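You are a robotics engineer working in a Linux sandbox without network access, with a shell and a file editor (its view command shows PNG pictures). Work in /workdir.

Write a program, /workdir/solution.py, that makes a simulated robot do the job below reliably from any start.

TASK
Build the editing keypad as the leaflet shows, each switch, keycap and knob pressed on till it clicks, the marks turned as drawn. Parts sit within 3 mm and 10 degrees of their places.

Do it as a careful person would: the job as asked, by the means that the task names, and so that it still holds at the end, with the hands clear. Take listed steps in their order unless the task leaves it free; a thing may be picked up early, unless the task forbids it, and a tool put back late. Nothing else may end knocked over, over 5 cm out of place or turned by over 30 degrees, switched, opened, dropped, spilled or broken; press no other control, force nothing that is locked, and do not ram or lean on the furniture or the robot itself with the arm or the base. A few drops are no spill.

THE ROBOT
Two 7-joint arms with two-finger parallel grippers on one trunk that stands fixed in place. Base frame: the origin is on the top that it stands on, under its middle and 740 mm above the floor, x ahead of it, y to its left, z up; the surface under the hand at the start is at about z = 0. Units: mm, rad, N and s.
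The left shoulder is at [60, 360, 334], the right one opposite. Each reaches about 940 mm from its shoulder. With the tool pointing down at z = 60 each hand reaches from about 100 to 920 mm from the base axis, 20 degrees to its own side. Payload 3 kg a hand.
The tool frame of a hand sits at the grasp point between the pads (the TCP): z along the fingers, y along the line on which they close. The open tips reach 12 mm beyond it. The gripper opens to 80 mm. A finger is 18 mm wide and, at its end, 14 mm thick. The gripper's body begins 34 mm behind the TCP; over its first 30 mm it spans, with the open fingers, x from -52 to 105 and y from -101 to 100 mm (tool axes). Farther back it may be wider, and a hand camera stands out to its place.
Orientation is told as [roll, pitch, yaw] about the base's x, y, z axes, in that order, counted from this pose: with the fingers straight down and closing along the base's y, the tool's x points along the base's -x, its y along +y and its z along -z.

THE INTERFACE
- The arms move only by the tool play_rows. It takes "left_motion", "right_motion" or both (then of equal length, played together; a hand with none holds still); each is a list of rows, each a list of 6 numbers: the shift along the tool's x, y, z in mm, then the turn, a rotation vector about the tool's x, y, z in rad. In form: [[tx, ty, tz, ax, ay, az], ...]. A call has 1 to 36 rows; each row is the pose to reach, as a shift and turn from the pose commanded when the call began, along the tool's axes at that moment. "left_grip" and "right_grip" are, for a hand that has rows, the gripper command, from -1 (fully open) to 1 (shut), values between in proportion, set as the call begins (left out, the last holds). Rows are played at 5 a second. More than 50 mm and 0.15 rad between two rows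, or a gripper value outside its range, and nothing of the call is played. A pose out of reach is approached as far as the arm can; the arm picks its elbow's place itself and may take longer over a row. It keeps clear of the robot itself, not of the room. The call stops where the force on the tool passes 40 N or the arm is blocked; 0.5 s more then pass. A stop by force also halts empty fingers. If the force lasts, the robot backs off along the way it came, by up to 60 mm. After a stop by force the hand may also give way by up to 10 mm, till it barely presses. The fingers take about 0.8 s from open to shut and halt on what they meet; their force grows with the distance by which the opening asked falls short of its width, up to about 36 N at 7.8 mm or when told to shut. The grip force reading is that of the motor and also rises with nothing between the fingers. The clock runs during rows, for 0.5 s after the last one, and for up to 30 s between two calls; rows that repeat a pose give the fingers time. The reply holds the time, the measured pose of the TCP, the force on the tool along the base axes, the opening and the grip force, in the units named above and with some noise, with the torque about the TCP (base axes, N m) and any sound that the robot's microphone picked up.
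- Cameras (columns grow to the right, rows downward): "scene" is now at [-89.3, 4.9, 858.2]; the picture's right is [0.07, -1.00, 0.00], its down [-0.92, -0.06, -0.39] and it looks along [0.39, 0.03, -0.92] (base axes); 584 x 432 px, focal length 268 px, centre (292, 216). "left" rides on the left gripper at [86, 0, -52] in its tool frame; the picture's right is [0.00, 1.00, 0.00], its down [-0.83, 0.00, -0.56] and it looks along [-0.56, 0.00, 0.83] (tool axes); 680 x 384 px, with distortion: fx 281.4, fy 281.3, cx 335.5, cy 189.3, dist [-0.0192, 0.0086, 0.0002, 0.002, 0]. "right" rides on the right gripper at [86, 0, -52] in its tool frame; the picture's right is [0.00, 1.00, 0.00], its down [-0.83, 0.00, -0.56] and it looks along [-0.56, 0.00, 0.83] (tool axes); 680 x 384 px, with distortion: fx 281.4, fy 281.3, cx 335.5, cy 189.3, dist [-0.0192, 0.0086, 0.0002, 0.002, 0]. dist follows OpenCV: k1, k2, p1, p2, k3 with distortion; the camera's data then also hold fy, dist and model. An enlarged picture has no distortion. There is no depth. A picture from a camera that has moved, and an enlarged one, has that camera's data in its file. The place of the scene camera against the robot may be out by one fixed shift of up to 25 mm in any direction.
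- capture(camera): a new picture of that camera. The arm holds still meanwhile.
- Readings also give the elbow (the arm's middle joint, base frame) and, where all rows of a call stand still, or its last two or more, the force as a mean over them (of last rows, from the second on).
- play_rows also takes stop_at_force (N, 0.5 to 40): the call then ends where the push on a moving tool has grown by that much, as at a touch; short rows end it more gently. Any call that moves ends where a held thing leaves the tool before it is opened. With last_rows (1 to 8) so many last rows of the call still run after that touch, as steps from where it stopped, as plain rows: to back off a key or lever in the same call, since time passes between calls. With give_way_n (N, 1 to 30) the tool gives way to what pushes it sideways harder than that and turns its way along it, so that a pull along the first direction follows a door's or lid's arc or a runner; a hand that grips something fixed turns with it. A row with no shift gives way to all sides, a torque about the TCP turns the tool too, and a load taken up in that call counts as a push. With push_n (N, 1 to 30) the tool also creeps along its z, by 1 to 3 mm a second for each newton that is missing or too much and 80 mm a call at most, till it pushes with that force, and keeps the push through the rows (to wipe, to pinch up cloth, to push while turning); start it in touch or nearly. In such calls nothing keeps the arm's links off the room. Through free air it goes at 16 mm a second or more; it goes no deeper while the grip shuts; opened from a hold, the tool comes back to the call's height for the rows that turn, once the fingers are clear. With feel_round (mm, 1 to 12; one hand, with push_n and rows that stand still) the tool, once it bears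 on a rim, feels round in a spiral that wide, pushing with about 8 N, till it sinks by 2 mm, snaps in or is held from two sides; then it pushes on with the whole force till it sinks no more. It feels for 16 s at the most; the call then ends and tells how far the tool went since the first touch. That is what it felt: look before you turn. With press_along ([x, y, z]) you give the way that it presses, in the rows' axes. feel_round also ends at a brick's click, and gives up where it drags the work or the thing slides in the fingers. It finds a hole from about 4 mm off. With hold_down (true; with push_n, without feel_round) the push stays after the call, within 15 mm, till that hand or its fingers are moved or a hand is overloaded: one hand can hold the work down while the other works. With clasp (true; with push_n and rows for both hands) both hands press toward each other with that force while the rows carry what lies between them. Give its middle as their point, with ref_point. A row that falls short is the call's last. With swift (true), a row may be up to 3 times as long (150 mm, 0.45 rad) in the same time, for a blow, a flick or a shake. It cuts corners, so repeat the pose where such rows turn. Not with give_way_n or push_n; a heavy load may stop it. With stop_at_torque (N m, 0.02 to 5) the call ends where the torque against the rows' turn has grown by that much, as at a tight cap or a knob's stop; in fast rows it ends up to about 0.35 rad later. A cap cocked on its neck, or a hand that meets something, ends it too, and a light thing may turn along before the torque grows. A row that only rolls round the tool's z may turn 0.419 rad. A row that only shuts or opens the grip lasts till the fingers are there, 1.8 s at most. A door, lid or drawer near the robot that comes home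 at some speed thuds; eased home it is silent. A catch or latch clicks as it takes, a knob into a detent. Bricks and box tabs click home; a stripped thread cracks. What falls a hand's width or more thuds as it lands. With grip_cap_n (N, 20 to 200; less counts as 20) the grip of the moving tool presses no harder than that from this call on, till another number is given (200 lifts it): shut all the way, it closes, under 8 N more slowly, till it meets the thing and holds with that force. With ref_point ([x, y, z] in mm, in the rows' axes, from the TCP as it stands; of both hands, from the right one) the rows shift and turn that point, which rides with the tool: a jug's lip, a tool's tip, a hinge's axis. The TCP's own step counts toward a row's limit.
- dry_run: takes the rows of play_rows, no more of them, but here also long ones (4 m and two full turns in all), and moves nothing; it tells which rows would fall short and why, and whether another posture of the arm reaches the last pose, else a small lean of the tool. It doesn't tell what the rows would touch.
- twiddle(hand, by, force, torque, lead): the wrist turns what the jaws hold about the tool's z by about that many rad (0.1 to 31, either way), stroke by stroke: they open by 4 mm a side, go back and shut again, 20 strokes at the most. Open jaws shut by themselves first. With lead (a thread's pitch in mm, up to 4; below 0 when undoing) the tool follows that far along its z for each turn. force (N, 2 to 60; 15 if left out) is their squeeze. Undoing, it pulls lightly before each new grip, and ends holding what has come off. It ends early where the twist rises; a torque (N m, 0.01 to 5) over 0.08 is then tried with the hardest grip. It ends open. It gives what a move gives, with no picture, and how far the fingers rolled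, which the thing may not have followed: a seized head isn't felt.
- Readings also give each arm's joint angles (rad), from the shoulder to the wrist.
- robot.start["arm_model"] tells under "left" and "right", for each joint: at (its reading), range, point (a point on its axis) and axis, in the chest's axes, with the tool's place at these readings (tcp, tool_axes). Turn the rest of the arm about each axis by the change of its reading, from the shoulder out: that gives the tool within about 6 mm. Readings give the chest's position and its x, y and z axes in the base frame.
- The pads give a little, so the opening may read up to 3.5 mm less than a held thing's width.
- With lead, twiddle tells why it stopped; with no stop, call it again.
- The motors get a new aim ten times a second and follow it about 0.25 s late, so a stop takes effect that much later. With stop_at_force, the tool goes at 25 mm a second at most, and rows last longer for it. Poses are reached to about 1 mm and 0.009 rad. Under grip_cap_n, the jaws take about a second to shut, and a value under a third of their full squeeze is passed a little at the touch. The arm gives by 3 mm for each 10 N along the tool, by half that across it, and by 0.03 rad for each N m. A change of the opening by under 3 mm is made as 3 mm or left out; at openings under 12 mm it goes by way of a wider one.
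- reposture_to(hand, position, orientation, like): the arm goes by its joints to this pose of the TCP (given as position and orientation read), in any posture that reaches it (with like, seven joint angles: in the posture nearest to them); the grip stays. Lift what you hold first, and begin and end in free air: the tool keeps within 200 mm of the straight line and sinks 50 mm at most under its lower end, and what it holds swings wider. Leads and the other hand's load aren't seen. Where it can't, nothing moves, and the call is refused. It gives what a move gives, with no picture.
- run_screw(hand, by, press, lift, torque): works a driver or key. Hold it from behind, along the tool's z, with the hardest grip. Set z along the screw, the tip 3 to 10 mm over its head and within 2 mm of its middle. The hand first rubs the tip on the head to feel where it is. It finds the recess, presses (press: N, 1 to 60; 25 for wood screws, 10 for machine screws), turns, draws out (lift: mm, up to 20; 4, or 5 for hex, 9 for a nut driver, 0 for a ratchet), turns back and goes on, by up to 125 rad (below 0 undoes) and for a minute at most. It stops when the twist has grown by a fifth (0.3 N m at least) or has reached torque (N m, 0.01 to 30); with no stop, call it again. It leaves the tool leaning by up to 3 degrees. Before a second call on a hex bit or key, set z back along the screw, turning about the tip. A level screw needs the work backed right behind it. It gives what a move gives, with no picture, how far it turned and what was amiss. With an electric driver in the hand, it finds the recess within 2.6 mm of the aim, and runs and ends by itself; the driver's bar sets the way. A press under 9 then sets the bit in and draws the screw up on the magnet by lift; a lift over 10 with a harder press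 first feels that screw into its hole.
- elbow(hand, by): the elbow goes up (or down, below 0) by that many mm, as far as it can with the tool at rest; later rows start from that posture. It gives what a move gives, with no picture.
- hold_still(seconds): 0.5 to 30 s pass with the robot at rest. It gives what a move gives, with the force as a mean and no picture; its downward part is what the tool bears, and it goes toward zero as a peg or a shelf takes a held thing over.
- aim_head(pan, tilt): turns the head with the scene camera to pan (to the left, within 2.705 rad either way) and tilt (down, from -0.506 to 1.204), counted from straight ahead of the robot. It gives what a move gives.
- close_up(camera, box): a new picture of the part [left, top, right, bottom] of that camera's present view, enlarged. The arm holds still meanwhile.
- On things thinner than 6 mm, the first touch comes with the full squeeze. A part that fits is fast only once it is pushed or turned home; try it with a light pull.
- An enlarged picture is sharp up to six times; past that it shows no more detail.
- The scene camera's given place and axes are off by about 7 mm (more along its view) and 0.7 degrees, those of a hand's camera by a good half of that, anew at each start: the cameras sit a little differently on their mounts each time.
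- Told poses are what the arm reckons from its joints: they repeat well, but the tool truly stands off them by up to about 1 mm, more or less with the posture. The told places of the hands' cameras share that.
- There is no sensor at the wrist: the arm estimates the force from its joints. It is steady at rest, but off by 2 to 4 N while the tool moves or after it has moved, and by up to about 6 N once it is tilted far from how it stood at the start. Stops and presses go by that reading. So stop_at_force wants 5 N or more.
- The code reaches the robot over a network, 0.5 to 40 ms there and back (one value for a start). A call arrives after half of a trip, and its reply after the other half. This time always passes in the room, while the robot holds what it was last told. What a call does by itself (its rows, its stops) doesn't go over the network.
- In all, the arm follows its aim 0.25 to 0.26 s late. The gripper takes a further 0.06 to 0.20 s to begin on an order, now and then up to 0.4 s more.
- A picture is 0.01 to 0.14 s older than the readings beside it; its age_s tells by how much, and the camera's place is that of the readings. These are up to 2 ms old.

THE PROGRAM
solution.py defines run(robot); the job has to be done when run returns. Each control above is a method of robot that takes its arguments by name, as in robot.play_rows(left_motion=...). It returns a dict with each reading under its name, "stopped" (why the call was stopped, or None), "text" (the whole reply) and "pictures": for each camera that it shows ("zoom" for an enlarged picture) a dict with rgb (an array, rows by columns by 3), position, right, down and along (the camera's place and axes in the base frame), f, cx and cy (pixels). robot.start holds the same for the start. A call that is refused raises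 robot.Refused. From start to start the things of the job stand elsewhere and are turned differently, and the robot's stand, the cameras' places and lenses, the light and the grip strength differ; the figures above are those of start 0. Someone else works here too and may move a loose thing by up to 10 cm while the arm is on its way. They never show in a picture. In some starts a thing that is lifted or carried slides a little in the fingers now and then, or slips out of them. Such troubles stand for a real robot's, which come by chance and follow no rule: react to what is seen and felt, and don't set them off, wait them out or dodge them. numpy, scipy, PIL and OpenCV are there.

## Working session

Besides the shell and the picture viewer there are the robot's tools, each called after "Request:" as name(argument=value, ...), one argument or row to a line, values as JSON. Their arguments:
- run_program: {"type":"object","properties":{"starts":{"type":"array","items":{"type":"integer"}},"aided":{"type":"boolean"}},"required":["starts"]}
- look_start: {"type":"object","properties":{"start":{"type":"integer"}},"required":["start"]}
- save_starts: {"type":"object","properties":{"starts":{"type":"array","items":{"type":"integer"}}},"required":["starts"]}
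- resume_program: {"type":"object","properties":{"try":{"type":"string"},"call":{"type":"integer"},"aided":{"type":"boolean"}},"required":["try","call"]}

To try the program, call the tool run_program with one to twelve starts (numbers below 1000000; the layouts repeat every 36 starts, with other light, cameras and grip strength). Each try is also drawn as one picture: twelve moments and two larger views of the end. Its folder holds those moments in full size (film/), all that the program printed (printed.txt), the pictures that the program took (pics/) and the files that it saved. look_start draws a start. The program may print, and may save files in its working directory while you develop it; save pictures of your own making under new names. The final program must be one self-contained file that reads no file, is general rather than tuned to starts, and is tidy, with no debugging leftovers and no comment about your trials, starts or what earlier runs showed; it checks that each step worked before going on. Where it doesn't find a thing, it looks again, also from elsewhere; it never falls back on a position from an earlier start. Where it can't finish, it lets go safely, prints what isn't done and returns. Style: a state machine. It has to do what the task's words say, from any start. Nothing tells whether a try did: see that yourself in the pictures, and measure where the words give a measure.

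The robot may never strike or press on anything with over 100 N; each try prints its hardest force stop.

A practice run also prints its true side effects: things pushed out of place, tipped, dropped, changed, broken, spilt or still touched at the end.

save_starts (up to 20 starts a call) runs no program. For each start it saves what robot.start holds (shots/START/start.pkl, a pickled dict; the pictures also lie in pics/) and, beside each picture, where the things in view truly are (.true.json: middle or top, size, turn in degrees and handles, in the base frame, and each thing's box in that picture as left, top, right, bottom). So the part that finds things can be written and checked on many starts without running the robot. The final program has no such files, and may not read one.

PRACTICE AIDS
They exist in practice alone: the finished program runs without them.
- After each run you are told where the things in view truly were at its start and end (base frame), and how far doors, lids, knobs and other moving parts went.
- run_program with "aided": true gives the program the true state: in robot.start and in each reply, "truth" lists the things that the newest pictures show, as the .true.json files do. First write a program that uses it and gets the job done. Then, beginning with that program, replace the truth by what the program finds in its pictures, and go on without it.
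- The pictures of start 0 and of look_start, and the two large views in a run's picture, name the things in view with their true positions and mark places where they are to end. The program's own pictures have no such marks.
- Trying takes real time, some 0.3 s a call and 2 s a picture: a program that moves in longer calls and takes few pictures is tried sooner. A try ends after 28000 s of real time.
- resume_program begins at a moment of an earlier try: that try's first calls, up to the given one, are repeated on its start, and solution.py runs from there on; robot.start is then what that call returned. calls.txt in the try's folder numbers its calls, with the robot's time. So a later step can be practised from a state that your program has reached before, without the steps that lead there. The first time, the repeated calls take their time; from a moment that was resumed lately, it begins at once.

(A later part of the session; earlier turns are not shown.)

```bash
cd /workdir; cat src/50_arms.py src/60_bench.py
```

```text
# ---------------------------------------------------------------- arms

TIPS = 12.5   # how far the finger tips reach beyond the tool's origin
CARRY = 68.0  # the height of the tool at which a held part clears everything on the case
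SHOULDER_Z, WRIST_BACK, WRIST_ASIDE = 334.0, 207.0, 88.0  # the wrist's middle lies behind the tool and off its axis
HAND_TOP = np.array([300.0, 45.0])  # how far the rim at the top of the wrist lies behind the tool, and off its axis

# The gripper as blocks (lowest and highest corner, tool axes): body, the box on its back, camera, wrist.
HAND_BLOCKS = np.array([[(-22, -102, -110), (22, 102, -34)], [(-52, -18, -77), (-28, 18, -40)],
                        [(70, -16, -80), (94, 16, -43)], [(94, -16, -80), (107, 16, -54)],
                        [(-60, -60, -250), (60, 60, -110)]], float)
FINGER_BLOCKS = np.array([[(-9, 0, -9), (9, 14.5, TIPS)], [(-10.5, 4, -34), (10.5, 25.5, -6)]], float)
HAND_POINTS = np.vstack([grid(*block, spacing) for block, spacing in zip(HAND_BLOCKS, (15, 12, 14, 14, 60))]
                        + [at_height(disc(90), -112)])
FINGER_POINTS = np.vstack([grid(*block, spacing) for block, spacing in zip(FINGER_BLOCKS, (5, 11))])
PALM, *FINGER = [prism(rectangle(low[0], high[0], low[1], high[1]), low[2], high[2])
                 for low, high in (HAND_BLOCKS[0], *FINGER_BLOCKS)]


def hand_points(opening):
    finger = FINGER_POINTS + (0, opening / 2, 0)
    return np.vstack([HAND_POINTS, finger, finger * (1, -1, 1)])


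def hand_screens(tool, opening):
    """What blocks the view of a hand's camera, as (solid, pose) pairs."""
    fingers = [tool @ Pose.flat(0, 0, 0, yaw) @ Pose((0, opening / 2, 0)) for yaw in (0, np.pi)]
    return [(PALM, tool)] + [(solid, finger) for solid in FINGER for finger in fingers]


def stance(position, yaw, pitch=0.0):
    """A pose of the tool as (x, y, z, yaw, pitch)."""
    return np.r_[position, yaw, pitch]


def pose_of(at):
    return tool_pose(at[:3], at[3], at[4])


def stance_of(pose):
    return stance(pose.p, pose.yaw, np.arcsin(pose.R[2, 0]))


def at_level(at, z):
    return np.r_[at[:2], z, at[3:]]


def raised(at, by):
    return at_level(at, at[2] + by)


def backed(at, rise):
    """The stance in which the hand is this much higher, drawn back along its fingers."""
    return at + np.r_[rise * np.tan(at[4]) * np.array([np.cos(at[3]), np.sin(at[3])]), rise, 0, 0]


def hover(at):
    """The stance from which the tool comes down on this one."""
    return backed(at, max(CARRY - at[2], min(30, 90 - at[2]), 0))


def sweep(at, opening, shutting):
    """Points of the hand in a stance and on its way down to it; if it is `shutting`, also between its fingers."""
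    between = grid((-9, -opening / 2, -9), (9, opening / 2, TIPS), 6)
    points = pose_of(at)(np.vstack([hand_points(opening)] + [between] * shutting))
    rises = (0, 9, 18, 32) if at[4] and at[2] < 50 else (0,)
    return np.vstack([points + (backed(at, rise) - at)[:3] for rise in rises])


def zoom_box(view, points, margin):
    """The part of a camera's view that holds these points with `margin` mm round them."""
    pixels = view.project(points)
    pad = margin * view.scale(np.mean(points, 0))
    low, high = pixels.min(0) - pad, pixels.max(0) + pad
    half = view.size / 2 * np.clip(((high - low) / view.size).max(), 1 / 6, 1)
    middle = np.clip((low + high) / 2, half, view.size - half)
    return [int(round(value)) for value in np.r_[middle - half, middle + half]]


class Arm:
    """One arm with its gripper and camera."""

    def __init__(self, robot, side):
        self.robot, self.side, self.sign = robot, side, 1 if side == "left" else -1
        self.shoulder = np.array(robot.start["arm_model"][side]["point"][0][:2])
        self.clicked, self.shut = False, False
        self.read(robot.start)
        self.aim = self.pose
        self.lens = View(robot.start["pictures"][side])
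        self.mount = self.pose.inverse() @ self.lens.told
        self.fix, self.calibrated = np.zeros(6), False
        self.ready = stance((330, 0, 200), 0)
        self.park = stance((330, 560 * self.sign, 240), 0.6 * self.sign)

    def read(self, reply):
        axes = Rotation.from_euler("xyz", reply[self.side + "_orientation"]).as_matrix() @ TOOL_DOWN
        self.pose = Pose(reply[self.side + "_position"], axes)
        self.width, self.joints = reply[self.side + "_width"], reply[self.side + "_joint angles"]
        self.force = np.array(reply[self.side + "_contact_force"])  #DBG
        self.stopped = reply["stopped"]
        self.clicked = self.clicked or "snap" in str(reply.get("heard"))
        self.time = reply["time"]  #DBG
        if abs(self.joints[4]) > 2 and not getattr(self, "was_flipped", False): log("   FLIP", self.side, self.time, np.array(self.joints), stance_of(self.pose))  #DBG
        self.was_flipped = abs(self.joints[4]) > 2  #DBG
        if self.stopped or reply.get("heard"): log("   .", self.side, self.time, self.stopped, reply.get("heard"), self.pose.p, self.force, self.width)  #DBG

    @property
    def at(self):
        return stance_of(self.aim)

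    @property
    def holding(self):
        return self.shut and self.width > 4

    @property
    def slouches(self):
        """Whether the elbow has drifted so far aside that joints may meet their limits."""
        return max(abs(self.joints[2]), abs(self.joints[4])) > 0.6

    def bearing(self, at):
        return np.arctan2(*(at[:2] - self.shoulder)[::-1])

    def twist(self, at):
        """How far a stance turns the wrist from the middle of its range."""
        return wrap(at[3] - self.bearing(at) + self.sign * QUARTER / 2)

    def wrist(self, at):
        """Where a stance puts the middle of the wrist, counted from the shoulder."""
        tool = pose_of(at).moved(-np.r_[self.shoulder, SHOULDER_Z])
        inward = tool.inverse().p[:2]
        return tool((*WRIST_ASIDE * inward / np.linalg.norm(inward), -WRIST_BACK))

    def strain(self, at):
        """By how much a stance brings the wrist nearer to the shoulder than the arm folds.
        Fingers that point away from the shoulder need more room."""
        outward = -np.sin(at[4]) * np.cos(at[3] - self.bearing(at))
        return 214 + 120 * max(0, outward) - np.linalg.norm(self.wrist(at))

    def porch(self, bearing, yaw, z):
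        """A stance at this bearing from the shoulder in which the arm is free to swing round."""
        return stance((*self.shoulder + 330 * np.array([np.cos(bearing), np.sin(bearing)]), z), yaw)

    def swung(self, at, bearing):
        """The same stance, swung round the shoulder to this bearing."""
        swing = bearing - self.bearing(at)
        return np.r_[self.shoulder + turn(swing * UP)[:2, :2] @ (at[:2] - self.shoulder), at[2], at[3] + swing, at[4]]

    def wound(self, at):
        """The same stance with its yaw counted within the range of the wrist."""
        return np.r_[at[:3], self.bearing(at) - self.sign * QUARTER / 2 + self.twist(at), at[4]]

    def trace(self, path, step, swing, start=None):
        """Stances along the path from where the arm is, no more than `step` mm and `swing` rad apart."""
        here, trace = self.wound(self.at if start is None else start), []
        for there in map(self.wound, path):
            if np.linalg.norm(there[:2] - here[:2]) < 30 and abs(wrap(there[3] - here[3])) < 0.3:
                there[3] = here[3] + wrap(there[3] - here[3])
            count = max(1, int(np.ceil(max(np.linalg.norm((there - here)[:3]) / step,
                                           np.linalg.norm((there - here)[3:]) / swing))))
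            trace += list(np.linspace(here, there, count + 1)[1:])
            here = there
        return trace

    def rows(self, trace, swing):
        """The rows that play a trace. If the tool has been knocked askew, they first turn it back by easy steps."""
        steps = [self.aim.step_to(pose_of(at)) for at in trace]
        shares = np.linspace(0, 1, 2 + int(np.linalg.norm(steps[0][3:]) / (swing + 0.01)))[1:-1]
        return {self.side + "_motion": [step.tolist() for step in (*np.outer(shares, steps[0]), *steps)]}

    def trouble(self, path):
        """What keeps the arm from following the path, or None."""
        try:
            reply = self.robot.dry_run(**self.rows(self.trace(path, 150, 0.7), 0.7))
        except self.robot.Refused as refusal:
            return str(refusal)
        return reply.get(self.side + " hand would fall short")

    def move(self, *path, rest=0, opening=None, step=45.0, **options):
        """Follows the path and stays at its end for `rest` rows; tells whether the tool got there."""
        trace = self.trace(path, step, 0.135)
        trace += trace[-1:] * rest
        if opening is not None:
            options[self.side + "_grip"], self.shut = 1 - opening / 40, opening == 0
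        for first in range(0, len(trace), 32):
            piece = trace[first:first + 32]
            reply = self.robot.play_rows(**self.rows(piece, 0.135), **options)
            self.read(reply)
            self.aim = pose_of(piece[-1])
            miss = 0 if "stop_at_force" in options else apart(self.aim, self.pose)
            if not self.stopped and miss > 5: log("   ASTRAY", self.aim.step_to(self.pose), np.array(self.joints), {k: v for k, v in reply.items() if not k.startswith(("left_", "right_", "chest", "head", "text", "pictures", "time"))})  #DBG
            if self.stopped or miss > 3.5 or "commanded pose" in reply["text"]:
                self.aim = self.pose
            if self.stopped or miss > 8:
                return False
        return True

    def creep(self, goal, heights, tolerance, point=np.zeros(3)):
        """Comes down on a stance by way of these heights over it, trimming its aim at each so that
        `point` (tool axes) gets to where it should. The last step is repeated if it ends too far off."""
        trim = np.zeros(5)
        for height in (*heights, *heights[-1:] * 3):
            wanted = backed(goal, height)
            if not self.move(wanted + trim, step=4, stop_at_force=8):
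                return False
            miss = self.pose(point) - pose_of(wanted)(point)
            if np.linalg.norm(miss) > 8:
                self.aim = self.pose
                return False
            trim[:4] -= 0.5 * np.r_[miss, wrap(self.pose.yaw - wanted[3])]
            if height == heights[-1] and np.all(np.abs(miss) < tolerance):
                break
        log("    creep", self.pose(point) - pose_of(wanted)(point), np.degrees(pose_of(wanted).step_to(self.pose)[3:]))  #DBG
        return True

    def touch_down(self, z, force=6):
        """Sinks slowly toward this height until the tool meets something with this force."""
        self.move(at_level(self.at, z), step=1.3, stop_at_force=force)

    def circle(self, z, radius):
        """Sinks toward this height and draws a small circle, so that a part that bears on a rim finds its way in."""
        centre = at_level(self.at, z)
        ring = [centre + np.r_[offset, 0, 0, 0] for offset in disc(radius, 8) if radius]
        self.move(centre, *ring, *ring[:1], centre, step=1.0, stop_at_force=28)

    def grip(self, opening):
        """Takes any load off the tool, then opens or shuts the fingers."""
        if self.pose.p[2] - self.at[2] > 1:
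            self.move(at_level(self.at, self.pose.p[2]))
        self.move(raised(self.at, 0.4 if opening else 0), rest=2, opening=opening)

    def rise(self, z=CARRY):
        """Draws back along the fingers to this height, unless the tool is there already."""
        return self.at[2] > z - 1 or self.move(backed(self.at, z - self.at[2]), step=20, rest=1)

    def draw_back(self, z):
        """Brings the hand toward the robot; tells whether nothing stopped it. Near the wall it first rises
        to this height, leaning back so that its top gets no nearer to the cabinet that hangs there."""
        def top(lean):
            return HAND_TOP @ (np.cos(lean), np.sin(lean))

        x, y, start, yaw, pitch = self.at
        leans = np.linspace(-pitch, 0.8, 11)[1:] if x > 520 and start < z else []
        path = [stance((x, y, min(z, start - 1 + top(-pitch) - top(lean))), yaw, -lean) for lean in leans]
        self.move(*path, stance((min(x, 380), y, z if path else start), yaw), rest=1, step=25)
        return not self.stopped

    def reposture(self, at):
        """Goes to a stance in free air with the elbow up; tells whether that was possible."""
        at = self.wound(at)
        reach, rise = np.linalg.norm(at[:2] - self.shoulder) - WRIST_ASIDE, at[2] + WRIST_BACK - SHOULDER_Z
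        span = min(np.hypot(reach, rise), 715)
        lift = np.arctan2(reach, rise) - np.arccos(np.clip((span ** 2 - 47600) / (653 * span), -1, 1)) - 0.255
        bend = np.pi + 0.467 - np.arccos(np.clip((260900 - span ** 2) / 256600, -1, 1))
        like = [-self.sign * self.bearing(at), lift, 0, min(bend, 3), 0, np.pi - lift - bend,
                self.sign * (at[3] - self.bearing(at))]
        try:
            self.read(self.robot.reposture_to(hand=self.side, position=at[:3].tolist(), like=list(map(float, like)),
                                              orientation=[0.0, float(at[4]), float(wrap(at[3]))]))
        except self.robot.Refused:
            log("   reposture refused", np.array(self.joints), __import__("sys").exc_info()[1])  #DBG
            return False
        self.aim = self.pose
        return not self.stopped

    def would_see(self, points, at):
        """Which of the points the camera has well in view when the open hand is in this stance."""
        lens, tool = self.lens, pose_of(at)
        lens.camera = tool @ self.mount
        return lens.inside(lens.project(points), 40) & ~lens.hidden(points, hand_screens(tool, 80), 5)

    def look(self, points=None, margin=0.0):
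        """A picture from the hand's camera, enlarged round `points` if they are given."""
        if points is None:
            picture = self.robot.capture(camera=self.side)["pictures"][self.side]
        else:
            self.lens.camera = (self.pose @ self.mount).nudged(self.fix)
            box = zoom_box(self.lens, np.array(points), margin)
            picture = self.robot.close_up(camera=self.side, box=box)["pictures"]["zoom"]
        view = View(picture, self.fix)
        view.tool = view.told @ self.mount.inverse()
        view.screens = hand_screens(view.tool, self.width)
        return view


# ---------------------------------------------------------------- the bench

ARM_FOOT = prism(np.vstack([disc(75), rectangle(-155, 9, -96, 96)]), -1, SHOULDER_Z)
MAST_FOOT = Solid((disc(51), -1), (disc(51), 48), (disc(33), 88))
# These turn with the head: a plate on the mast's foot that hangs over the table, and the mast itself.
MAST = [prism(rectangle(-95, 70, -27, 27), 87, 108), Solid((disc(20), 108), (disc(20) - (60, 0), 500))]
# The robot keeps its hands out of a barrel round the base of each arm: heights, and the radius at each.
KEEP_OUT = (15, 33, 70, 130), (78, 94, 95, 89)


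def clearances(points, things):
    """By how much the points clear each of these low (solid, pose) pairs."""
    low = points[points[:, 2] < 66]
    for body, pose in things:
        near = low[np.linalg.norm(low - pose(body.middle), axis=1) < body.radius + 3]
        yield body.gap(pose.inverse()(near)) - 0.7 if len(near) else np.inf


class Bench:
    """What is known of the things on the table, and how much room they leave."""

    def __init__(self, shoulders):
        self.slots, self.parts, self.case, self.leaflet = make_slots(), [], None, None
        self.feet = [(ARM_FOOT, np.r_[shoulder, 0]) for shoulder in shoulders] + [(MAST_FOOT, np.zeros(3))]
        self.pan = QUARTER  # how the head is turned while an arm works
        self.posts = [(shoulder, 320.0) for shoulder in shoulders] + [(np.zeros(2), 220.0)]  # and a handy distance
        self.barrels = [shoulder + (6.5, -6 * np.sign(shoulder[1])) for shoulder in shoulders]
        self.leaflet_margin, self.right_edge = 45.0, TABLE_AREA[0, 1]
        self.daring = 0.0  # how much nearer than usual a hand may go to the barrels, and twice that to the leaflet

    @property
    def wall(self):
        return self.leaflet.p[0] + LEAFLET_DEPTH if self.leaflet else TABLE_AREA[1, 0]

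    def keypad(self):
        """The case and all that is on it, as (solid, pose) pairs."""
        return ([(body, self.case) for body in (CASE_BODY, *SHAFT_BODIES)]
                + [(slot.kind.body, self.case @ slot.home) for slot in self.slots if slot.filled])

    def screens(self):
        return self.keypad() + [(LEAFLET_BODY, self.leaflet)] * bool(self.leaflet)

    def solids(self):
        """All known things, as (solid, pose) pairs; the case itself comes first."""
        return self.screens() + [(part.kind.body, part.pose) for part in self.parts]

    def ceilings(self, points):
        """How high the underside of a part can rest at each of these places: on the keypad, a part or the table."""
        on_keypad = CASE_BODY.gaps(self.case.inverse()(at_height(points[:, :2], 1))) < 8
        on_part = np.any([np.linalg.norm((points - part.middle)[:, :2], axis=1) < 16 for part in self.parts], 0)
        return np.select([on_keypad, on_part], [46, 22], 3)

    def vacant(self, points):
        """Those of the points that could be the middle of a part."""
        gaps = [solid.gaps(pose.inverse()(points)) for solid, pose in self.solids() if solid not in SHAFT_BODIES]
        return points[np.min(gaps + [points[:, 2] - 2.5, self.ceilings(points) + 13 - points[:, 2]], 0) > 1.5]

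    def candidates(self, views, centre):
        """For each missing sort of part, the one near `centre` that fits these close views best."""
        middles = self.vacant(centre + grid((-9, -9, -9), (9, 9, 9), 1))
        kinds = {kind.group: kind for kind in self.missing()}.values()
        return [find_fallen(views, centre, middles, kind) for kind in kinds if len(middles)]

    def supports(self, part):
        """Whether there is something under a part that it can rest on."""
        return self.on_table(part.middle)[0] and -2.5 < part.bottom < self.ceilings(part.middle[None])[0]

    def middle_of(self, slot):
        return (self.case @ slot.home)(slot.kind.middle)

    def sits_in(self, part, slot):
        off = np.abs(part.pose.p - self.case(slot.home.p))
        return part.kind is slot.kind and part.pose.R[2, 2] > 0.98 and np.all(off < (6, 6, 2))

    def perches(self, part):
        """Whether a part lies up on something from which a push could move it: it isn't caught on a stem."""
        off = np.linalg.norm(SOCKETS - self.case.inverse()(part.pose.p)[:2], axis=1).min()
        return part.bottom > 3 and (off > 3 or part.pose.R[2, 2] < 0.98)

    def shows(self, view, slot):
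        """Whether a view shows the part of a slot in its place, with its mark turned the right way."""
        marks, home = slot.kind.shape.marks, self.case @ slot.home
        pose, edges = fit([view], Shape([], marks) if marks else slot.kind.shape, home,
                          np.array([2, 2, 0.05, 1e-5, 1e-5, 0.1]), (4, 2, 1, 0.5))
        log("    after", home.step_to(pose)[:3], float(np.degrees(home.step_to(pose)[5])), agreement(edges, pose, bool(marks)))  #DBG
        return agreement(edges, pose, bool(marks)) > 0.6 and apart(home, pose, 20) < 5

    def oddness(self, view, centre, half, slack):
        eye = self.case.inverse()(view.camera.p)
        walls = [wall for wall in CASE_WALLS if (eye - wall.middle)[:2] @ wall.middle[:2] > 0]
        known = self.solids()[1:] + [(detail, self.case) for detail in walls + CASE_DETAILS]
        return Oddness(view, centre, half, known, slack)

    def suspects(self, view, centre, half, slack=2.0):
        """(strength, point) wherever the view shows what may be an unknown part, on the table or on the case."""
        points = at_height(grid(centre[:2] - half, centre[:2] + half, 4), 8)
        points = points[self.on_table(points)]
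        points[CASE_BODY.gaps(self.case.inverse()(points)) < 0, 2] += PLATE_Z + 2
        points = points[~view.hidden(points, [(CASE_BODY, self.case)])]
        strengths, found = self.oddness(view, np.r_[centre[:2], 8], np.add(half, 25), slack).at(points), []
        while len(points) and strengths.max() > 0.03:
            found.append((strengths.max(), points[strengths.argmax()]))
            strengths[np.linalg.norm(points - found[-1][1], axis=1) < 25] = 0
        return found + self.covered(view)

    def covered(self, view):
        """(strength, point) at each socket where the view fails to show the hole, or the mark of what sits in it."""
        shape = case_shape(self.slots)
        case = view.inside(view.project(self.case.p)) and fit_case(view, shape, [self.case], 2.0, 0.005)
        if not case:
            return []
        edges = Edges(view, shape, case)
        edges.measure(case, 0.8)
        marks = [edges.marked & edges.in_view & np.all(np.abs(edges.points[:, :2] - spot) < 10, 1) for spot in SOCKETS]
        return [(0.7 - edges.support(case, mark), case(edges.points[mark].mean(0) + 6 * UP))
                for mark in marks if mark.sum() > 11]

    def add(self, found):
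        """Takes in new sightings. They replace what was known at their places, and of the same keycap."""
        def outdates(new, old):
            return np.linalg.norm(old.middle - new.middle) < 14 or new.kind is old.kind and new.kind in KEYCAPS

        self.parts = found + [old for old in self.parts if not any(outdates(new, old) for new in found)]

    def forget(self, part):
        self.parts = [other for other in self.parts if other is not part]

    def note(self, view, centre, half):
        """Takes in the standing parts that a view shows within `half` of `centre`, and returns them."""
        found = [part for part in find_parts(view, centre, half) if self.on_table(part.pose.p)[0]
                 and not view.hidden(part.pose([(0, 0, part.kind.face)]), self.screens() + view.screens, 3.0)[0]]
        self.add(found)
        return found

    def recognise(self, view, part):
        """A standing part as a view shows it now, or None if it is gone."""
        found = [new for new in self.note(view, part.middle, (45, 45))
                 if new.kind is part.kind and np.linalg.norm(new.middle - part.middle) < 14]
        if not found:
            pose, edges = fit([view], part.kind.shape, part.pose, reaches=(2.5, 1.2, 0.6, 0.5))
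            new = Part(part.kind, pose, likeness(part.kind, pose, edges))
            found = [oriented(new, [view])] if borne_out(new, view) else []
            self.add(found)
        return found[0] if found else None

    def on_table(self, points):
        """Which of the points lie over the table, and not over the robot."""
        points = np.reshape(points, (-1, 3))[:, :2]
        low, high = (TABLE_AREA[0, 0], self.right_edge + 20), (self.wall - 20, self.right_edge + TABLE_WIDTH - 60)
        return np.all([np.all((points > low) & (points < high), 1)]
                      + [foot.gaps(at_height(points, 9) - place) > 5 for foot, place in self.feet], 0)

    def fixed_room(self, points):
        """By how much the points clear the table, the robot, the leaflet and the walls behind and to the left."""
        gaps = [points[:, 2].min(), self.right_edge + TABLE_WIDTH + 50 - points[:, 1].max()]
        gaps += [foot.gap(points - place) for foot, place in self.feet]
        gaps += [solid.gap(points @ turn(self.pan * UP)) for solid in MAST]
        radii = np.interp(points[:, 2], *KEEP_OUT) - self.daring
        gaps += [(np.linalg.norm(points[:, :2] - barrel, axis=1) - radii).min() for barrel in self.barrels]
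        if self.leaflet:
            gaps.append(LEAFLET_BODY.gap(self.leaflet.inverse()(points)) - self.leaflet_margin + 2 * self.daring)
            gaps.append(self.wall - points[:, 0].max() - self.leaflet_margin)
        return min(gaps)

    def hand_room(self, at, opening):
        """By how much the hand in a stance clears the fixed things."""
        return self.fixed_room(pose_of(at)(hand_points(opening)))

    def room(self, at, opening, spare=None):
        """By how much the hand clears everything in a stance and on its way down to it. With a part to `spare`,
        that doesn't count, and there has to be nothing else between the fingers."""
        gap = self.hand_room(at, opening)
        if gap < -1:
            return gap
        return self.clearance(sweep(at, opening, bool(spare)), spare)

    def clearance(self, points, spare):
        """By how much the points clear everything but the part to `spare` and any that it sits squarely on."""
        things = [(body, pose) for body, pose in self.keypad() + [(part.kind.body, part.pose) for part in self.parts]
                  if not spare or pose is self.case or np.linalg.norm((pose.p - spare.pose.p)[:2]) > 4]
        return min(self.fixed_room(points), *clearances(points, things))

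    def blockers(self, points, spare):
        """The loose parts, but for one to `spare`, that any of these points would meet."""
        others = [part for part in self.parts if part is not spare]
        gaps = clearances(points, [(part.kind.body, part.pose) for part in others])
        return [part for part, gap in zip(others, gaps) if gap < 0]

    def free_spots(self, spare, cases=()):
        """Places for a part; first those with plenty of room round them and in easy reach of both arms.
        `cases` are further poses of the case to keep away from."""
        spots = grid((180, -340), (440, 480), 10)
        gaps = [(np.linalg.norm(spots - post, axis=1) - handy) / 4 for post, handy in self.posts]
        gaps.append(8 - np.maximum(np.abs(spots[:, 1] - 20) - 280, 0) / 8)
        gaps += [np.linalg.norm(spots - part.middle[:2], axis=1) - 48 for part in self.parts + [spare]]
        gaps += [CASE_BODY.gaps(case.inverse()(at_height(spots, 1))) - 60 for case in (self.case, *cases)]
        if self.leaflet:
            gaps.append(LEAFLET_BODY.gaps(self.leaflet.inverse()(at_height(spots, 1))) - 85)
        merit = np.minimum(np.min(gaps, 0), 8) - 0.02 * np.linalg.norm(spots - spare.middle[:2], axis=1)
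        chosen = []
        while len(chosen) < 24 and len(spots):
            chosen.append(spots[merit.argmax()])
            others = np.linalg.norm(spots - chosen[-1], axis=1) > 55
            spots, merit = spots[others], merit[others]
        return chosen

    def neighbours(self, parts):
        return [other for other in self.parts
                if other not in parts and any(np.linalg.norm(other.middle - part.middle) < 45 for part in parts)]

    def case_places(self):
        """Other poses on the table that the case could be slid to, the least different first."""
        steps = grid((-90, -90, -0.45), (90, 90, 0.45), (15, 15, 0.15))
        for x, y, yaw in sorted(steps, key=lambda step: np.linalg.norm(step * (1, 1, 100)))[1:]:
            case = Pose.flat(*self.case.p + (x, y, 0), self.case.yaw + yaw)
            if self.fixed_room(case(at_height(grid(-CASE_HALF, CASE_HALF, 20), PLATE_Z))) > 10:
                yield case

    def in_the_way(self, case):
        """The loose parts that the case would meet on its way to this pose."""
        step = self.case.step_to(case)
        poses = [self.case.nudged(share * step) for share in (0.25, 0.5, 0.75, 1)]
        middles = np.reshape([part.middle for part in self.parts], (-1, 3))
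        now, *later = (CASE_BODY.gaps(pose.inverse()(middles)) for pose in [self.case] + poses)
        return list(itertools.compress(self.parts, np.min(later, 0) < np.minimum(now - 1, 20)))

    def empty_slots(self):
        return [slot for slot in self.slots if not slot.filled]

    def next_slots(self):
        """The empty slots of the first step of the leaflet that isn't done."""
        empty = self.empty_slots()
        return [slot for slot in empty if slot.kind.group == empty[0].kind.group]

    def missing(self):
        """The kinds of the parts that are needed and not known, one entry for each such part."""
        needed = collections.Counter(slot.kind for slot in self.empty_slots())
        return list((needed - collections.Counter(part.kind for part in self.parts)).elements())
```

```bash
cd /workdir; cat src/70_plans.py src/75_crew.py
```

```text
# ---------------------------------------------------------------- plans

PLAY = 7.5  # how much wider than a part the fingers open for it
PITCHES = (-0.5, 0.85)  # beyond these the camera or the back of the hand meets the table
# Ways to lean the hand: its pitch; how far the fingers lap over the part's middle; and how far the hand stays
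# to one side, as a share of what the open fingers allow, so that one of them sweeps the part in.
LEANS = [(0, 9, 0), (0, 5, 0), (0, 13, 0), (-0.3, 6, 0), (0.35, 6, 0), (0.6, 5, 0)]
LEANS += itertools.product((-0.5, 0.85, 0.95), (8, 5, 2.5), (0,))
LEANS += itertools.product((-0.5, 0.85, 0.95), (10, 7), (0.5, -0.5, 1, -1))
SKEWS = (0, 0.2, -0.2, 0.4, -0.4, 0.6, -0.6)


class Grip:
    """A way to take something: the tool's stance, the thing's width between the fingers, and how far it lies
    from their middle. They open to `gape` to take it, and to `opening` to let it go."""

    def __init__(self, at, width, aside=0.0, awkwardness=0.0):
        self.at, self.width, self.aside, self.awkwardness = at, width, aside, awkwardness
        self.opening, self.gape = width + PLAY, width + PLAY + 2 * abs(aside)

    def holding(self, pose):
        """Where a thing that lies at this pose will be in the tool's axes once the fingers have shut."""
        return (pose_of(self.at).inverse() @ pose).moved((0, -self.aside, 0))


def finger_edge(pitch, height):
    """How far the fingers of a leaning hand reach ahead of the tool's origin, this high over their lowest corner."""
    sine, cosine = np.sin(abs(pitch)), np.cos(pitch)
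    return TIPS * sine - 9 * cosine + min(height / max(sine, 0.01), 18) * cosine


def grips(points, yaws, tips, skews=(0,), leans=LEANS, awkward=0.0):
    """Grips on the body that the points span, with the tool at about one of these yaws and the finger tips
    at one of these heights."""
    found, middle = [], (points.min(0) + points.max(0)) / 2
    for yaw, skew in itertools.product(yaws, skews):
        ahead, across = turn((0, 0, yaw + skew))[:2, :2].T
        width = np.ptp(points[:, :2] @ across)
        for (pitch, lap, side), z in itertools.product(leans, tips):
            aside, height = side * (80 - PLAY - width) / 2, z + TIPS * np.cos(pitch) + 9 * abs(np.sin(pitch))
            short = (finger_edge(pitch, max(middle[2] - z, 2)) - lap) * (-1 if pitch < 0 else 1)
            awkwardness = abs(pitch) + 2 * abs(skew) + 0.01 * (lap - 9) ** 2 + 0.7 * abs(side) + 0.15 * (z - tips[0])
            at = stance((*middle[:2] + short * ahead - aside * across, height), yaw + skew, pitch)
            found.append(Grip(at, width, aside, awkward + awkwardness))
    return found


def part_grips(part, plain=False):
    """Grips that close on two opposite sides of a part, however it lies; if `plain`, only upright, square ones.
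    Upright fingers go no lower on a standing part than its kind says: a switch's flange could wedge in a pad."""
    kind, axes = part.kind, part.pose.R.T
    if kind.period:
        sides = [axis for axis in axes if abs(axis[2]) < 0.72]
    else:
        sides = disc(1)[:12] if abs(axes[2, 2]) > 0.9 else [np.cross(axes[2], UP), axes[2]]
    yaws = [np.arctan2(side[1], side[0]) + flip for side in sides for flip in (QUARTER, -QUARTER)]
    if plain:
        return grips(part.pose(kind.points), yaws, [kind.tips], leans=LEANS[:1])
    points = part.pose(kind.points)
    tips = np.arange(part.bottom + (0.8 if part.standing else 1.2), points[:, 2].max() - 6, 2.5)
    found = grips(points, yaws, tips[:3] if part.standing else tips, SKEWS if len(sides) < 3 else (0,))
    return [grip for grip in found if grip.at[4] or not part.standing or grip.at[2] > kind.tips + TIPS - 1]


class Job:
    """One carry: the arm takes the part with this grip to the stance `goal`, over a slot or on a free spot.
    A grip of no width only pushes the part. Without a part, the arm slides the case by its shafts.
    Of the jobs of two arms, the one of less `cost` is preferred."""

    def __init__(self, part, grip, goal, slot=None, cost=0.0):
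        self.part, self.grip, self.goal, self.slot, self.cost = part, grip, goal, slot, cost
        self.held = part and grip.holding(part.pose)
        self.way, self.tries = None, 0
        self.case_seen = False  # whether the case has just been measured from elsewhere than over the slot

    def follow(self, part):
        """Moves the grip to where a standing part has been seen to be."""
        shift, yaw = part.pose.p - self.part.pose.p, part.pose.yaw - self.part.pose.yaw
        yaw = wrap(yaw, part.kind.period) if part.kind.period and self.slot else 0
        self.grip.at = self.grip.at + np.r_[shift[:2], 0, yaw, 0]
        self.part = part


class Planner:
    """Finds ways and jobs for one arm that keep clear of the bench and that the arm can reach."""

    def __init__(self, arm, bench):
        self.arm, self.bench = arm, bench
        self.setbacks = []  # the stances in which something went wrong

    def mistrust(self, at):
        return sum(np.linalg.norm((at - bad)[:2]) < 12 and abs(wrap(at[3] - bad[3])) + abs(at[4] - bad[4]) < 0.25
                   for bad in self.setbacks)

    def trouble_with(self, grip):
        return grip.awkwardness + 2 * self.mistrust(grip.at) + max(0, self.arm.strain(hover(grip.at))) / 30

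    def reaches(self, at, strain=55.0):
        """Whether a stance lies within the span of the arm and the turn of its wrist, with at most this strain,
        and keeps the forearm well over the bench."""
        wrist = self.arm.wrist(at)
        return (np.linalg.norm(wrist) < 700 - 70 * abs(at[4]) and wrist[2] + SHOULDER_Z > 105
                and abs(self.arm.twist(at)) < 2.75 and self.arm.strain(hover(at)) < strain and self.mistrust(at) < 2)

    def fits(self, at, opening, spare=None, strain=55.0):
        return self.reaches(at, strain) and self.bench.room(at, opening, spare) > 0

    def lookouts(self, stances, case):
        """Those of the stances that the open hand fits in and that show the case; first the ones that show
        the most of its sockets and don't strain the arm."""
        def shown(at):
            return self.arm.would_see(case(at_height(SOCKETS, PLATE_Z)), at).sum()

        return sorted((at for at in stances if shown(at) > 3 and self.fits(at, 80)),
                      key=lambda at: max(0, self.arm.strain(at)) - 5 * shown(at))

    def way(self, goal, before=()):
        """Waypoints to above `goal`, from where the arm is or from the end of the path `before`; or None."""
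        arm, over = self.arm, hover(goal)
        start = before[-1] if before else arm.at
        hub = np.r_[arm.ready[:2], max(start[2], over[2])]
        swing = np.linspace(*[(arm.bearing(at), arm.wound(at)[3]) for at in (start, over)], 5)
        paths = [[over], [np.r_[hub, start[3:]], np.r_[hub, goal[3:]], over],
                 [arm.porch(bearing, yaw, 150) for bearing, yaw in swing] + [over]]
        if max(abs(start[4]), abs(goal[4])) > 0.25:  # a hand that turns while it leans may flip its wrist over
            paths.insert(0, [stance(0.8 * one[:3] + 0.2 * other[:3], one[3])
                             for one, other in ((start, over), (over, start))] + [over])
        paths += [[arm.swung(backed(at, 15), angle) for angle, _ in swing] + [over] for at in (start, over) if at[4]]
        traces = [[start] + arm.trace(path, 30, 0.2, start) for path in paths]
        least = min(0, self.bench.room(start, 40) - 1)
        for path, trace in sorted(zip(paths, traces), key=lambda pair: max(0, *map(arm.strain, pair[1])) // 15):
            if all(self.bench.room(at, 40) > least for at in trace):
                trouble = arm.trouble([*before, *path, goal])
                if trouble: log("      x", arm.side, goal, len(path), str(trouble)[:150])  #DBG
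                if not trouble:
                    return path
        return None

    def viewpoints(self, point, height):
        """Stances at this height from which the hand's camera sees a point well, each from another side."""
        arm, choices, sides = self.arm, [], []
        offsets = at_height(grid((-150, -150), (150, 150), 25), height - point[2])
        for turned, pitch in itertools.product((0, -1.9, 1.5, -1, 0.8, -2.8), (0.15, 0.6, -0.2)):
            yaw = arm.bearing(point) + arm.sign * turned
            camera = tool_pose(point, yaw, pitch) @ arm.mount
            x, y, z = camera.inverse()(point - offsets).T
            for offset in offsets[(np.abs(x) < 0.7 * z) & (y > -0.4 * z) & (y < 0.15 * z)]:
                at, side = stance(point + offset, yaw, pitch), camera.p + offset - point
                cost = np.linalg.norm(offset[:2]) / 60 + 0.1 * abs(turned) + 2 * abs(pitch - 0.15)
                choices.append((cost + max(0, arm.strain(at)) / 20, at, side / np.linalg.norm(side)))
        for _, at, side in sorted(choices, key=lambda choice: choice[0]):
            if all(side @ other < 0.82 for other in sides) and self.fits(at, 80):
                sides.append(side)
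                yield at

    def over_slot(self, slot, case, margin=0.0):
        """The stances in which the fingers can bring a part into a slot: they close across the rows."""
        position = case((*slot.home.p[:2], slot.rim + slot.kind.tips + TIPS))
        stances = [stance(position, case.yaw + yaw) for yaw in (0, np.pi)]
        return [at for at in stances if self.reaches(at, -margin) and self.bench.hand_room(at, 30) > margin]

    def takes(self, part, spare):
        """The upright, square grips with which the hand gets at a standing part."""
        return (grip for grip in part_grips(part, plain=True) if self.fits(grip.at, grip.gape, spare, 15))

    def placings(self, part, slots, spare):
        """Jobs that take a standing part straight to one of these slots."""
        case, period = self.bench.case, part.kind.period
        for grip, slot in itertools.product(self.takes(part, spare), slots):
            for goal in self.over_slot(slot, case) if slot.kind is part.kind else ():
                if not period or abs(wrap(part.pose.yaw + goal[3] - grip.at[3] - case.yaw, period)) < 0.1:
                    yield Job(part, grip, goal, slot)

    def fitting(self, parts, slots):
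        """The placings of all these parts, the handiest first."""
        def effort(job):
            arm, take, goal = self.arm, job.grip.at, job.goal
            turns = np.abs(np.diff([arm.wound(at)[3] for at in (arm.at, take, goal)])).sum()
            return (slots.index(job.slot) + turns + 0.3 * abs(arm.twist(goal)) + np.linalg.norm((take - goal)[:2]) / 200
                    + 5 * (self.mistrust(take) + self.mistrust(goal)))

        return sorted((job for part in parts for job in self.placings(part, slots, part)), key=effort)

    def landings(self, part, held, opening, pitch, spots, drawback):
        """Stances of this pitch that set a held part on one of the spots, the best first.
        `drawback` tells how bad it is to leave the part at a pose."""
        found = []
        for rank, spot in enumerate(spots):
            for yaw in self.bench.case.yaw + np.arange(4) * QUARTER:
                tool = tool_pose((0, 0, 0), yaw, pitch)
                lowest = min((tool @ held)(part.kind.points)[:, 2].min(), tool(hand_points(opening))[:, 2].min() - 0.5)
                at = stance((*spot - (tool @ held)(part.kind.middle)[:2], -lowest), yaw, pitch)
                if self.fits(at, opening + 4, part, 0):
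                    found.append((abs(self.arm.twist(at)) + 0.7 * rank + drawback(pose_of(at) @ held), at))
            if sum(cost < 0.7 * rank + 2 for cost, _ in found) > 3:
                break
        return [at for cost, at in sorted(found, key=lambda entry: entry[0]) if cost < np.inf]

    def shifting(self, part, spots, drawback):
        """Jobs that bring a part to one of these spots, and as far toward upright as the hand can roll it."""
        choices, across = [], max(0, -self.arm.sign * part.middle[1] - 150) / 200
        for grip in part_grips(part):
            axis = pose_of(grip.at).R.T @ part.pose.R[:, 2]
            pitch = np.clip(np.arctan2(axis[0], -axis[2]), *PITCHES) if abs(axis[1]) < 0.8 else grip.at[4]
            tilt = np.arccos(np.clip(tool_pose((0, 0, 0), 0, pitch).R[2] @ axis, -1, 1))
            choices.append((self.trouble_with(grip) + 3 * tilt, grip, pitch))
        choices.sort(key=lambda choice: choice[0])
        possible = ((cost, grip, pitch) for cost, grip, pitch in choices if self.fits(grip.at, grip.gape, part))
        for cost, grip, pitch in itertools.islice(possible, 60):
            for goal in self.landings(part, grip.holding(part.pose), grip.opening, pitch, spots, drawback)[:2]:
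                yield Job(part, grip, goal, cost=cost + across)

    def nudging(self, part):
        """Jobs that push a part off its perch with the shut fingers, low down and toward where it has room."""
        points, choices = part.pose(part.kind.points), []
        heights = np.arange(part.bottom + 2, points[:, 2].max() - 2.5, 2)
        for z, octant, quarter in itertools.product(heights, range(8), range(4)):
            yaw = self.bench.case.yaw + octant * QUARTER / 2
            push = turn((0, 0, yaw + quarter * QUARTER))[:, 0]
            behind = ((part.middle - points) @ push).max() + (17 if quarter % 2 else 11.5)
            start, end = (at_level(stance(part.middle + (run - behind) * push, yaw), z + TIPS) for run in (0, 24))
            freedom = min(1.5, self.bench.clearance(points + 14 * push + 2 * UP, part))
            choices.append((0.4 * z - freedom + 3 * self.mistrust(start), start, end))
        for cost, start, end in sorted(choices, key=lambda choice: choice[0]):
            if self.fits(start, 0) and all(self.fits(at, 0, part) for at in np.linspace(start, end, 4)[1:]):
                yield Job(part, Grip(start, 0), end, cost=cost)

    def sliding(self, target):
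        """Jobs that slide the case to this pose by both its shafts, or else by one."""
        case, leans = self.bench.case, [lean for lean in LEANS if not lean[2]]
        ends = [case(at_height(disc(3, 8) + spot, SHAFT_Z - 4)) for spot in SHAFTS]
        choices = grips(np.vstack(ends), (case.yaw, case.yaw + np.pi), [PLATE_Z + 5], leans=leans)
        for end in ends:
            choices += grips(end, np.arange(12) * np.pi / 6, [PLATE_Z + 5], leans=leans, awkward=1.5)
        for grip in sorted(choices, key=self.trouble_with):
            grip.opening = grip.gape = grip.gape + 5
            goal = stance_of(target @ case.inverse() @ pose_of(grip.at))
            if self.fits(grip.at, grip.gape) and self.reaches(goal) and self.bench.hand_room(goal, grip.gape) > 0:
                yield Job(None, grip, goal, cost=self.trouble_with(grip))

    def first_possible(self, jobs):
        """The first of the jobs for which the arm has a way to the thing and on to the goal."""
        ways = {}
        for job in itertools.islice(jobs, 400):
            at = job.grip.at.tobytes()
            if self.mistrust(job.goal) < 2 and len(ways) < 60:
                job.way = ways[at] = ways[at] if at in ways else self.way(job.grip.at)
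                if job.way and self.way(job.goal, job.way + [job.grip.at, job.way[-1]]):
                    return job
                if job.way:
                    self.setbacks.append(job.goal)
        return None


# ---------------------------------------------------------------- looking round

HAND_LEEWAY = np.array([4, 4, 7, 0.01, 0.01, 0.01, 10, 10, 1.0, 0.002, 0.002, 0.05])
SCENE_LEEWAY = np.array([20, 20, 20, 0.012, 0.012, 0.012, 0.01, 0.01, 0.01, 1e-5, 1e-5, 1e-5])
# The height, the yaw from the shoulder's bearing, and the pitch of the tool for each picture of a calibration.
CALIBRATION_STANCES = ((160, 0, 0), (100, 1.5, 0), (90, 0, 0.5), (110, 0, -0.35), (150, -1.5, 0), (90, -2.9, 0))
# The shoulders and the mast stand between these places and the scene camera.
HIDDEN_ZONES = np.array([(220.0, 400.0, 0.0), (110.0, 0.0, 0.0), (220.0, -430.0, 0.0)])
MAST_SHADE = prism(rectangle(-150, 100, -42, 42), 0, 20)  # here that camera sees the mast, not the table
TILT = 1.2  # of the head


class Crew:
    """The two arms, of which one works while the other is parked, and the looks that they take at the bench."""

    def __init__(self, robot):
        self.robot = robot
        self.arms = [Arm(robot, "left"), Arm(robot, "right")]
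        self.bench = Bench([arm.shoulder for arm in self.arms])
        self.planners = {arm: Planner(arm, self.bench) for arm in self.arms}
        self.arm, self.scene_fix = None, np.zeros(6)

    @property
    def planner(self):
        return self.planners[self.arm]

    def arms_for(self, point):
        """The working arm first, and alone while it holds something; else the one at the handier distance."""
        arms = [self.arm] if self.arm and self.arm.holding else self.arms
        return sorted(arms, key=lambda arm: (arm is not self.arm, abs(np.linalg.norm(arm.shoulder - point[:2]) - 430)))

    def go(self, goal, **options):
        """Brings the working arm over a stance; tells whether it got there."""
        way = self.planner.way(goal)
        return bool(way) and self.arm.move(*way, rest=1, **options)

    def go_ready(self):
        """Brings the working arm to the middle of the table, with its elbow up."""
        arm = self.arm
        arm.rise()
        havens = arm.ready, np.r_[arm.ready[:3], arm.at[3:]], arm.porch(arm.bearing(arm.at), arm.at[3], arm.ready[2])
        if not any(self.go(at) for at in havens):
            arm.move(at_level(arm.at, arm.ready[2]))
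        arm.reposture(arm.ready)

    def use(self, arm):
        """Parks the working arm and brings in this one, or none; tells whether there is one fit for work.
        The head faces the table only while no arm works."""
        if self.arm and (arm is not self.arm or arm.slouches):
            self.go_ready()
        if arm is not self.arm:
            if self.arm:
                self.arm.reposture(self.arm.park)
            if not (arm and self.arm):
                self.robot.aim_head(pan=self.bench.pan if arm else 0.0, tilt=TILT)
            self.arm = arm
            if arm:
                arm.reposture(arm.ready)
        return bool(arm) and (arm.calibrated or self.calibrate_hand() or self.calibrate_hand(35, -0.3))

    def work_with_head_at(self, pan):
        if pan != self.bench.pan:
            self.use(None)
            self.bench.pan = pan

    def scene(self, box=None):
        if box is None:
            return View(self.robot.capture(camera="scene")["pictures"]["scene"], self.scene_fix)
        return View(self.robot.close_up(camera="scene", box=box)["pictures"]["zoom"], self.scene_fix)

    def case_from_afar(self):
        """Parks the arms and finds the case in an enlarged picture of the scene camera. Returns that picture."""
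        self.use(None)
        view = self.scene(zoom_box(self.scene(), self.bench.case(at_height(CASE_RIM, PLATE_Z)), 60))
        self.measure_case(view)
        return view

    def views_of(self, point, height, margin, count):
        """Up to `count` pictures of `margin` mm round a point, from different sides and this high over it."""
        for arm in self.arms_for(point):
            for at in self.planners[arm].viewpoints(point, point[2] + height):
                if not (count and self.use(arm)):
                    break
                if self.go(at, opening=None if arm.holding else 80):
                    count -= 1
                    yield arm.look([point], margin)

    def measure_case(self, view, height=1.0, tilt=0.002):
        """Finds the case in a picture, where it was or else, if it shows whole, anywhere near.
        Returns the pose at which it shows."""
        shape, case = case_shape(self.bench.slots), self.bench.case
        found = fit_case(view, shape, [case], height, tilt)
        if not found:
            guesses = [guess for guess in guess_case(view, case.p, (110, 110)) if shows_sockets(view, guess)]
            found = fit_case(view, shape, guesses, height, tilt)
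        if found:
            log("    case", found.p, float(np.degrees(found.yaw)), found.p - case.p)  #DBG
            self.bench.case = Pose.flat(*found.p, found.yaw)
        return found

    def look_at_case(self):
        return any(self.measure_case(view) for view in self.views_of(self.bench.case.p, 170, 300, 4))

    def views_of_case(self, higher, turned):
        """Pictures of the case from the working hand in the calibration stances, changed by this height and yaw."""
        arm, case = self.arm, self.bench.case
        offsets = np.vstack([(0, 0), disc(45, 8), disc(90, 12), disc(135, 12)])
        for z, yaw, pitch in CALIBRATION_STANCES:
            yaw = arm.bearing(case.p) + arm.sign * (yaw + turned)
            stances = [stance((*case.p[:2] + offset, z + higher), yaw, pitch) for offset in offsets]
            if arm.slouches:
                self.go_ready()
            if any(self.go(at, opening=80) for at in self.planner.lookouts(stances, case)[:5]):
                yield arm.look()

    def calibrate_hand(self, higher=0.0, turned=0.0):
        """Learns from pictures of the case how the working hand's camera sits. What one pass over them has learnt
        helps the next to find the case in more of them."""
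        arm, bench, views = self.arm, self.bench, list(self.views_of_case(higher, turned))
        for scatter in (45, 20, 6):
            sightings = [(view, self.measure_case(view, 8.0, 0.01)) for view in views]
            sightings = [(view, seen) for view, seen in sightings if seen]
            poses = [seen for _, seen in sightings]
            case = min(poses, key=lambda pose: sum(apart(pose, other) for other in poses), default=bench.case)
            sightings = [(view, seen) for view, seen in sightings if apart(case, seen) < scatter]
            level = Pose.flat(*case.p[:2], 0, case.yaw)
            fixed = sightings and calibrate(sightings, case_shape(bench.slots), level, HAND_LEEWAY)
            fix, case = fixed or (arm.fix, level)
            log("    fix", arm.side, len(sightings), fix[:3], np.degrees(fix[3:]), case.p, float(np.degrees(case.yaw)), float(np.degrees(case.tilt)), bool(fixed))  #DBG
            bench.case = Pose.flat(*case.p, case.yaw)
            for view in views:
                view.camera = view.told.nudged(fix)
        if len(sightings) > 2:
            arm.fix = fix
        arm.calibrated = arm.fix.any()
        return arm.calibrated

    def calibrate_hands(self):
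        """Gives each hand's camera its first calibration, which works best while there is little on the case."""
        for arm in self.arms_for(self.bench.case.p):
            if not arm.fix.any():
                self.use(arm)

    def scan_table(self):
        """Goes over the table piece by piece with the scene camera, taking in the standing parts.
        Returns the places where others may lie."""
        self.case_from_afar()
        bench, whole, size = self.bench, self.scene(), np.array([104, 77])
        corners = whole.project(at_height(rectangle(-30, 600, -460, 600), 0))
        low, high = np.maximum(corners.min(0), 0), np.minimum(corners.max(0), whole.size)
        views = [self.scene([int(value) for value in (*corner, *corner + size)])
                 for corner in grid(low, high - size, size - 12)]
        for view in views:
            view.screens = [(MAST_SHADE, Pose())]
            bench.note(view, *footprint(view))
        log("    parts", [(part.kind.name[:5], *map(int, part.pose.p[:2])) for part in bench.parts], [kind.name for kind in bench.missing()])  #DBG
        return [suspect for view in views for suspect in bench.suspects(view, *footprint(view), 4.0)]

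    def scan_round(self, point, height, half, count):
        """Like scan_table, round one point and with the hands' cameras."""
        suspects = []
        for view in self.views_of(point, height, half, count):
            self.bench.note(view, point, (half, half))
            if not self.bench.missing():
                return []
            suspects += self.bench.suspects(view, point, (half, half))
        return suspects

    def scan_hidden_zones(self):
        """The suspects of a scan of each part of the table that the scene camera misses, while parts are missing."""
        return (self.scan_round(zone, 135, 140, 1) for zone in HIDDEN_ZONES
                if zone[1] > self.bench.right_edge + 130 and self.bench.missing())

    def scans(self, lost_at, sure):
        """The suspects of one scan after another, the most promising scans first."""
        self.look_at_case()
        yield [(1.0, lost_at)] * sure
        yield self.scan_round(lost_at, 135, 140, 1)
        yield self.scan_round(self.bench.case((0, 0, PLATE_Z)), 100, 120, 3)
        yield self.scan_table()
        edge = self.bench.right_edge
        spots = at_height(grid((40, edge + 130), (480, edge + TABLE_WIDTH - 195), 150), 0)
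        yield from self.scan_hidden_zones()
        for spot in sorted(spots, key=lambda spot: np.linalg.norm(spot - lost_at)):
            yield self.scan_round(spot, 135, 120, 1)

    def examine(self, point, poorest):
        """Looks closely at a suspect place and takes in what lies there; tells whether that was a missing part."""
        bench, lack, views, odd = self.bench, len(self.bench.missing()), [], []
        near = np.vstack([point, bench.vacant(point + grid((-21, -21, -15), (21, 21, 21), 3))])
        for view in self.views_of(point, 85, 38, 3):
            bench.note(view, point, (25, 25))
            if len(bench.missing()) < lack:
                return True
            odd.append(bench.oddness(view, point, 50, 1.5).at(near))
            log("      odd", odd[-1].max())  #DBG
            view.screens += bench.solids()
            views.append(view)
        if len(views) < 2:
            return False
        parts = bench.candidates(views, near[np.sum(odd, 0).argmax()])
        if point[2] > PLATE_Z:  # what lies squarely on a slot hardly looks odd: its outline is like that of the slot
            parts += bench.candidates(views, point)
        for best in sorted((part for part in parts if 0.4 < part.score < 0.85), key=lambda part: part.score)[-1:]:
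            parts += bench.candidates(views, best.middle)
        log("      examined", point, point, [(part.kind.name, part.middle, round(part.bottom, 1), round(np.degrees(np.arccos(part.pose.R[2, 2]))), round(part.score, 2)) for part in parts])  #DBG
        parts = [part for part in parts if part.score > poorest and bench.supports(part)]
        if parts:
            bench.add([max(parts, key=lambda part: part.score)])
        return bool(parts)

    def hunt(self, lost_at, sure, faintest, poorest):
        """Looks for the missing parts till one turns up; tells whether one did. It starts at `lost_at`,
        and with a close look if it is `sure` of that place."""
        lack, examined = len(self.bench.missing()), []
        for suspects in self.scans(lost_at, sure):
            if len(self.bench.missing()) < lack:
                return True
            suspects = sorted(suspects, key=lambda suspect: -suspect[0])
            log("    suspects", [(round(s, 2), *map(int, p)) for s, p in suspects[:6]])  #DBG
            for strength, point in suspects[:5]:
                if strength > faintest and all(np.linalg.norm(point - other) > 18 for other in examined):
                    examined.append(point)
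                    if self.examine(point, poorest):
                        return True
        return False
```

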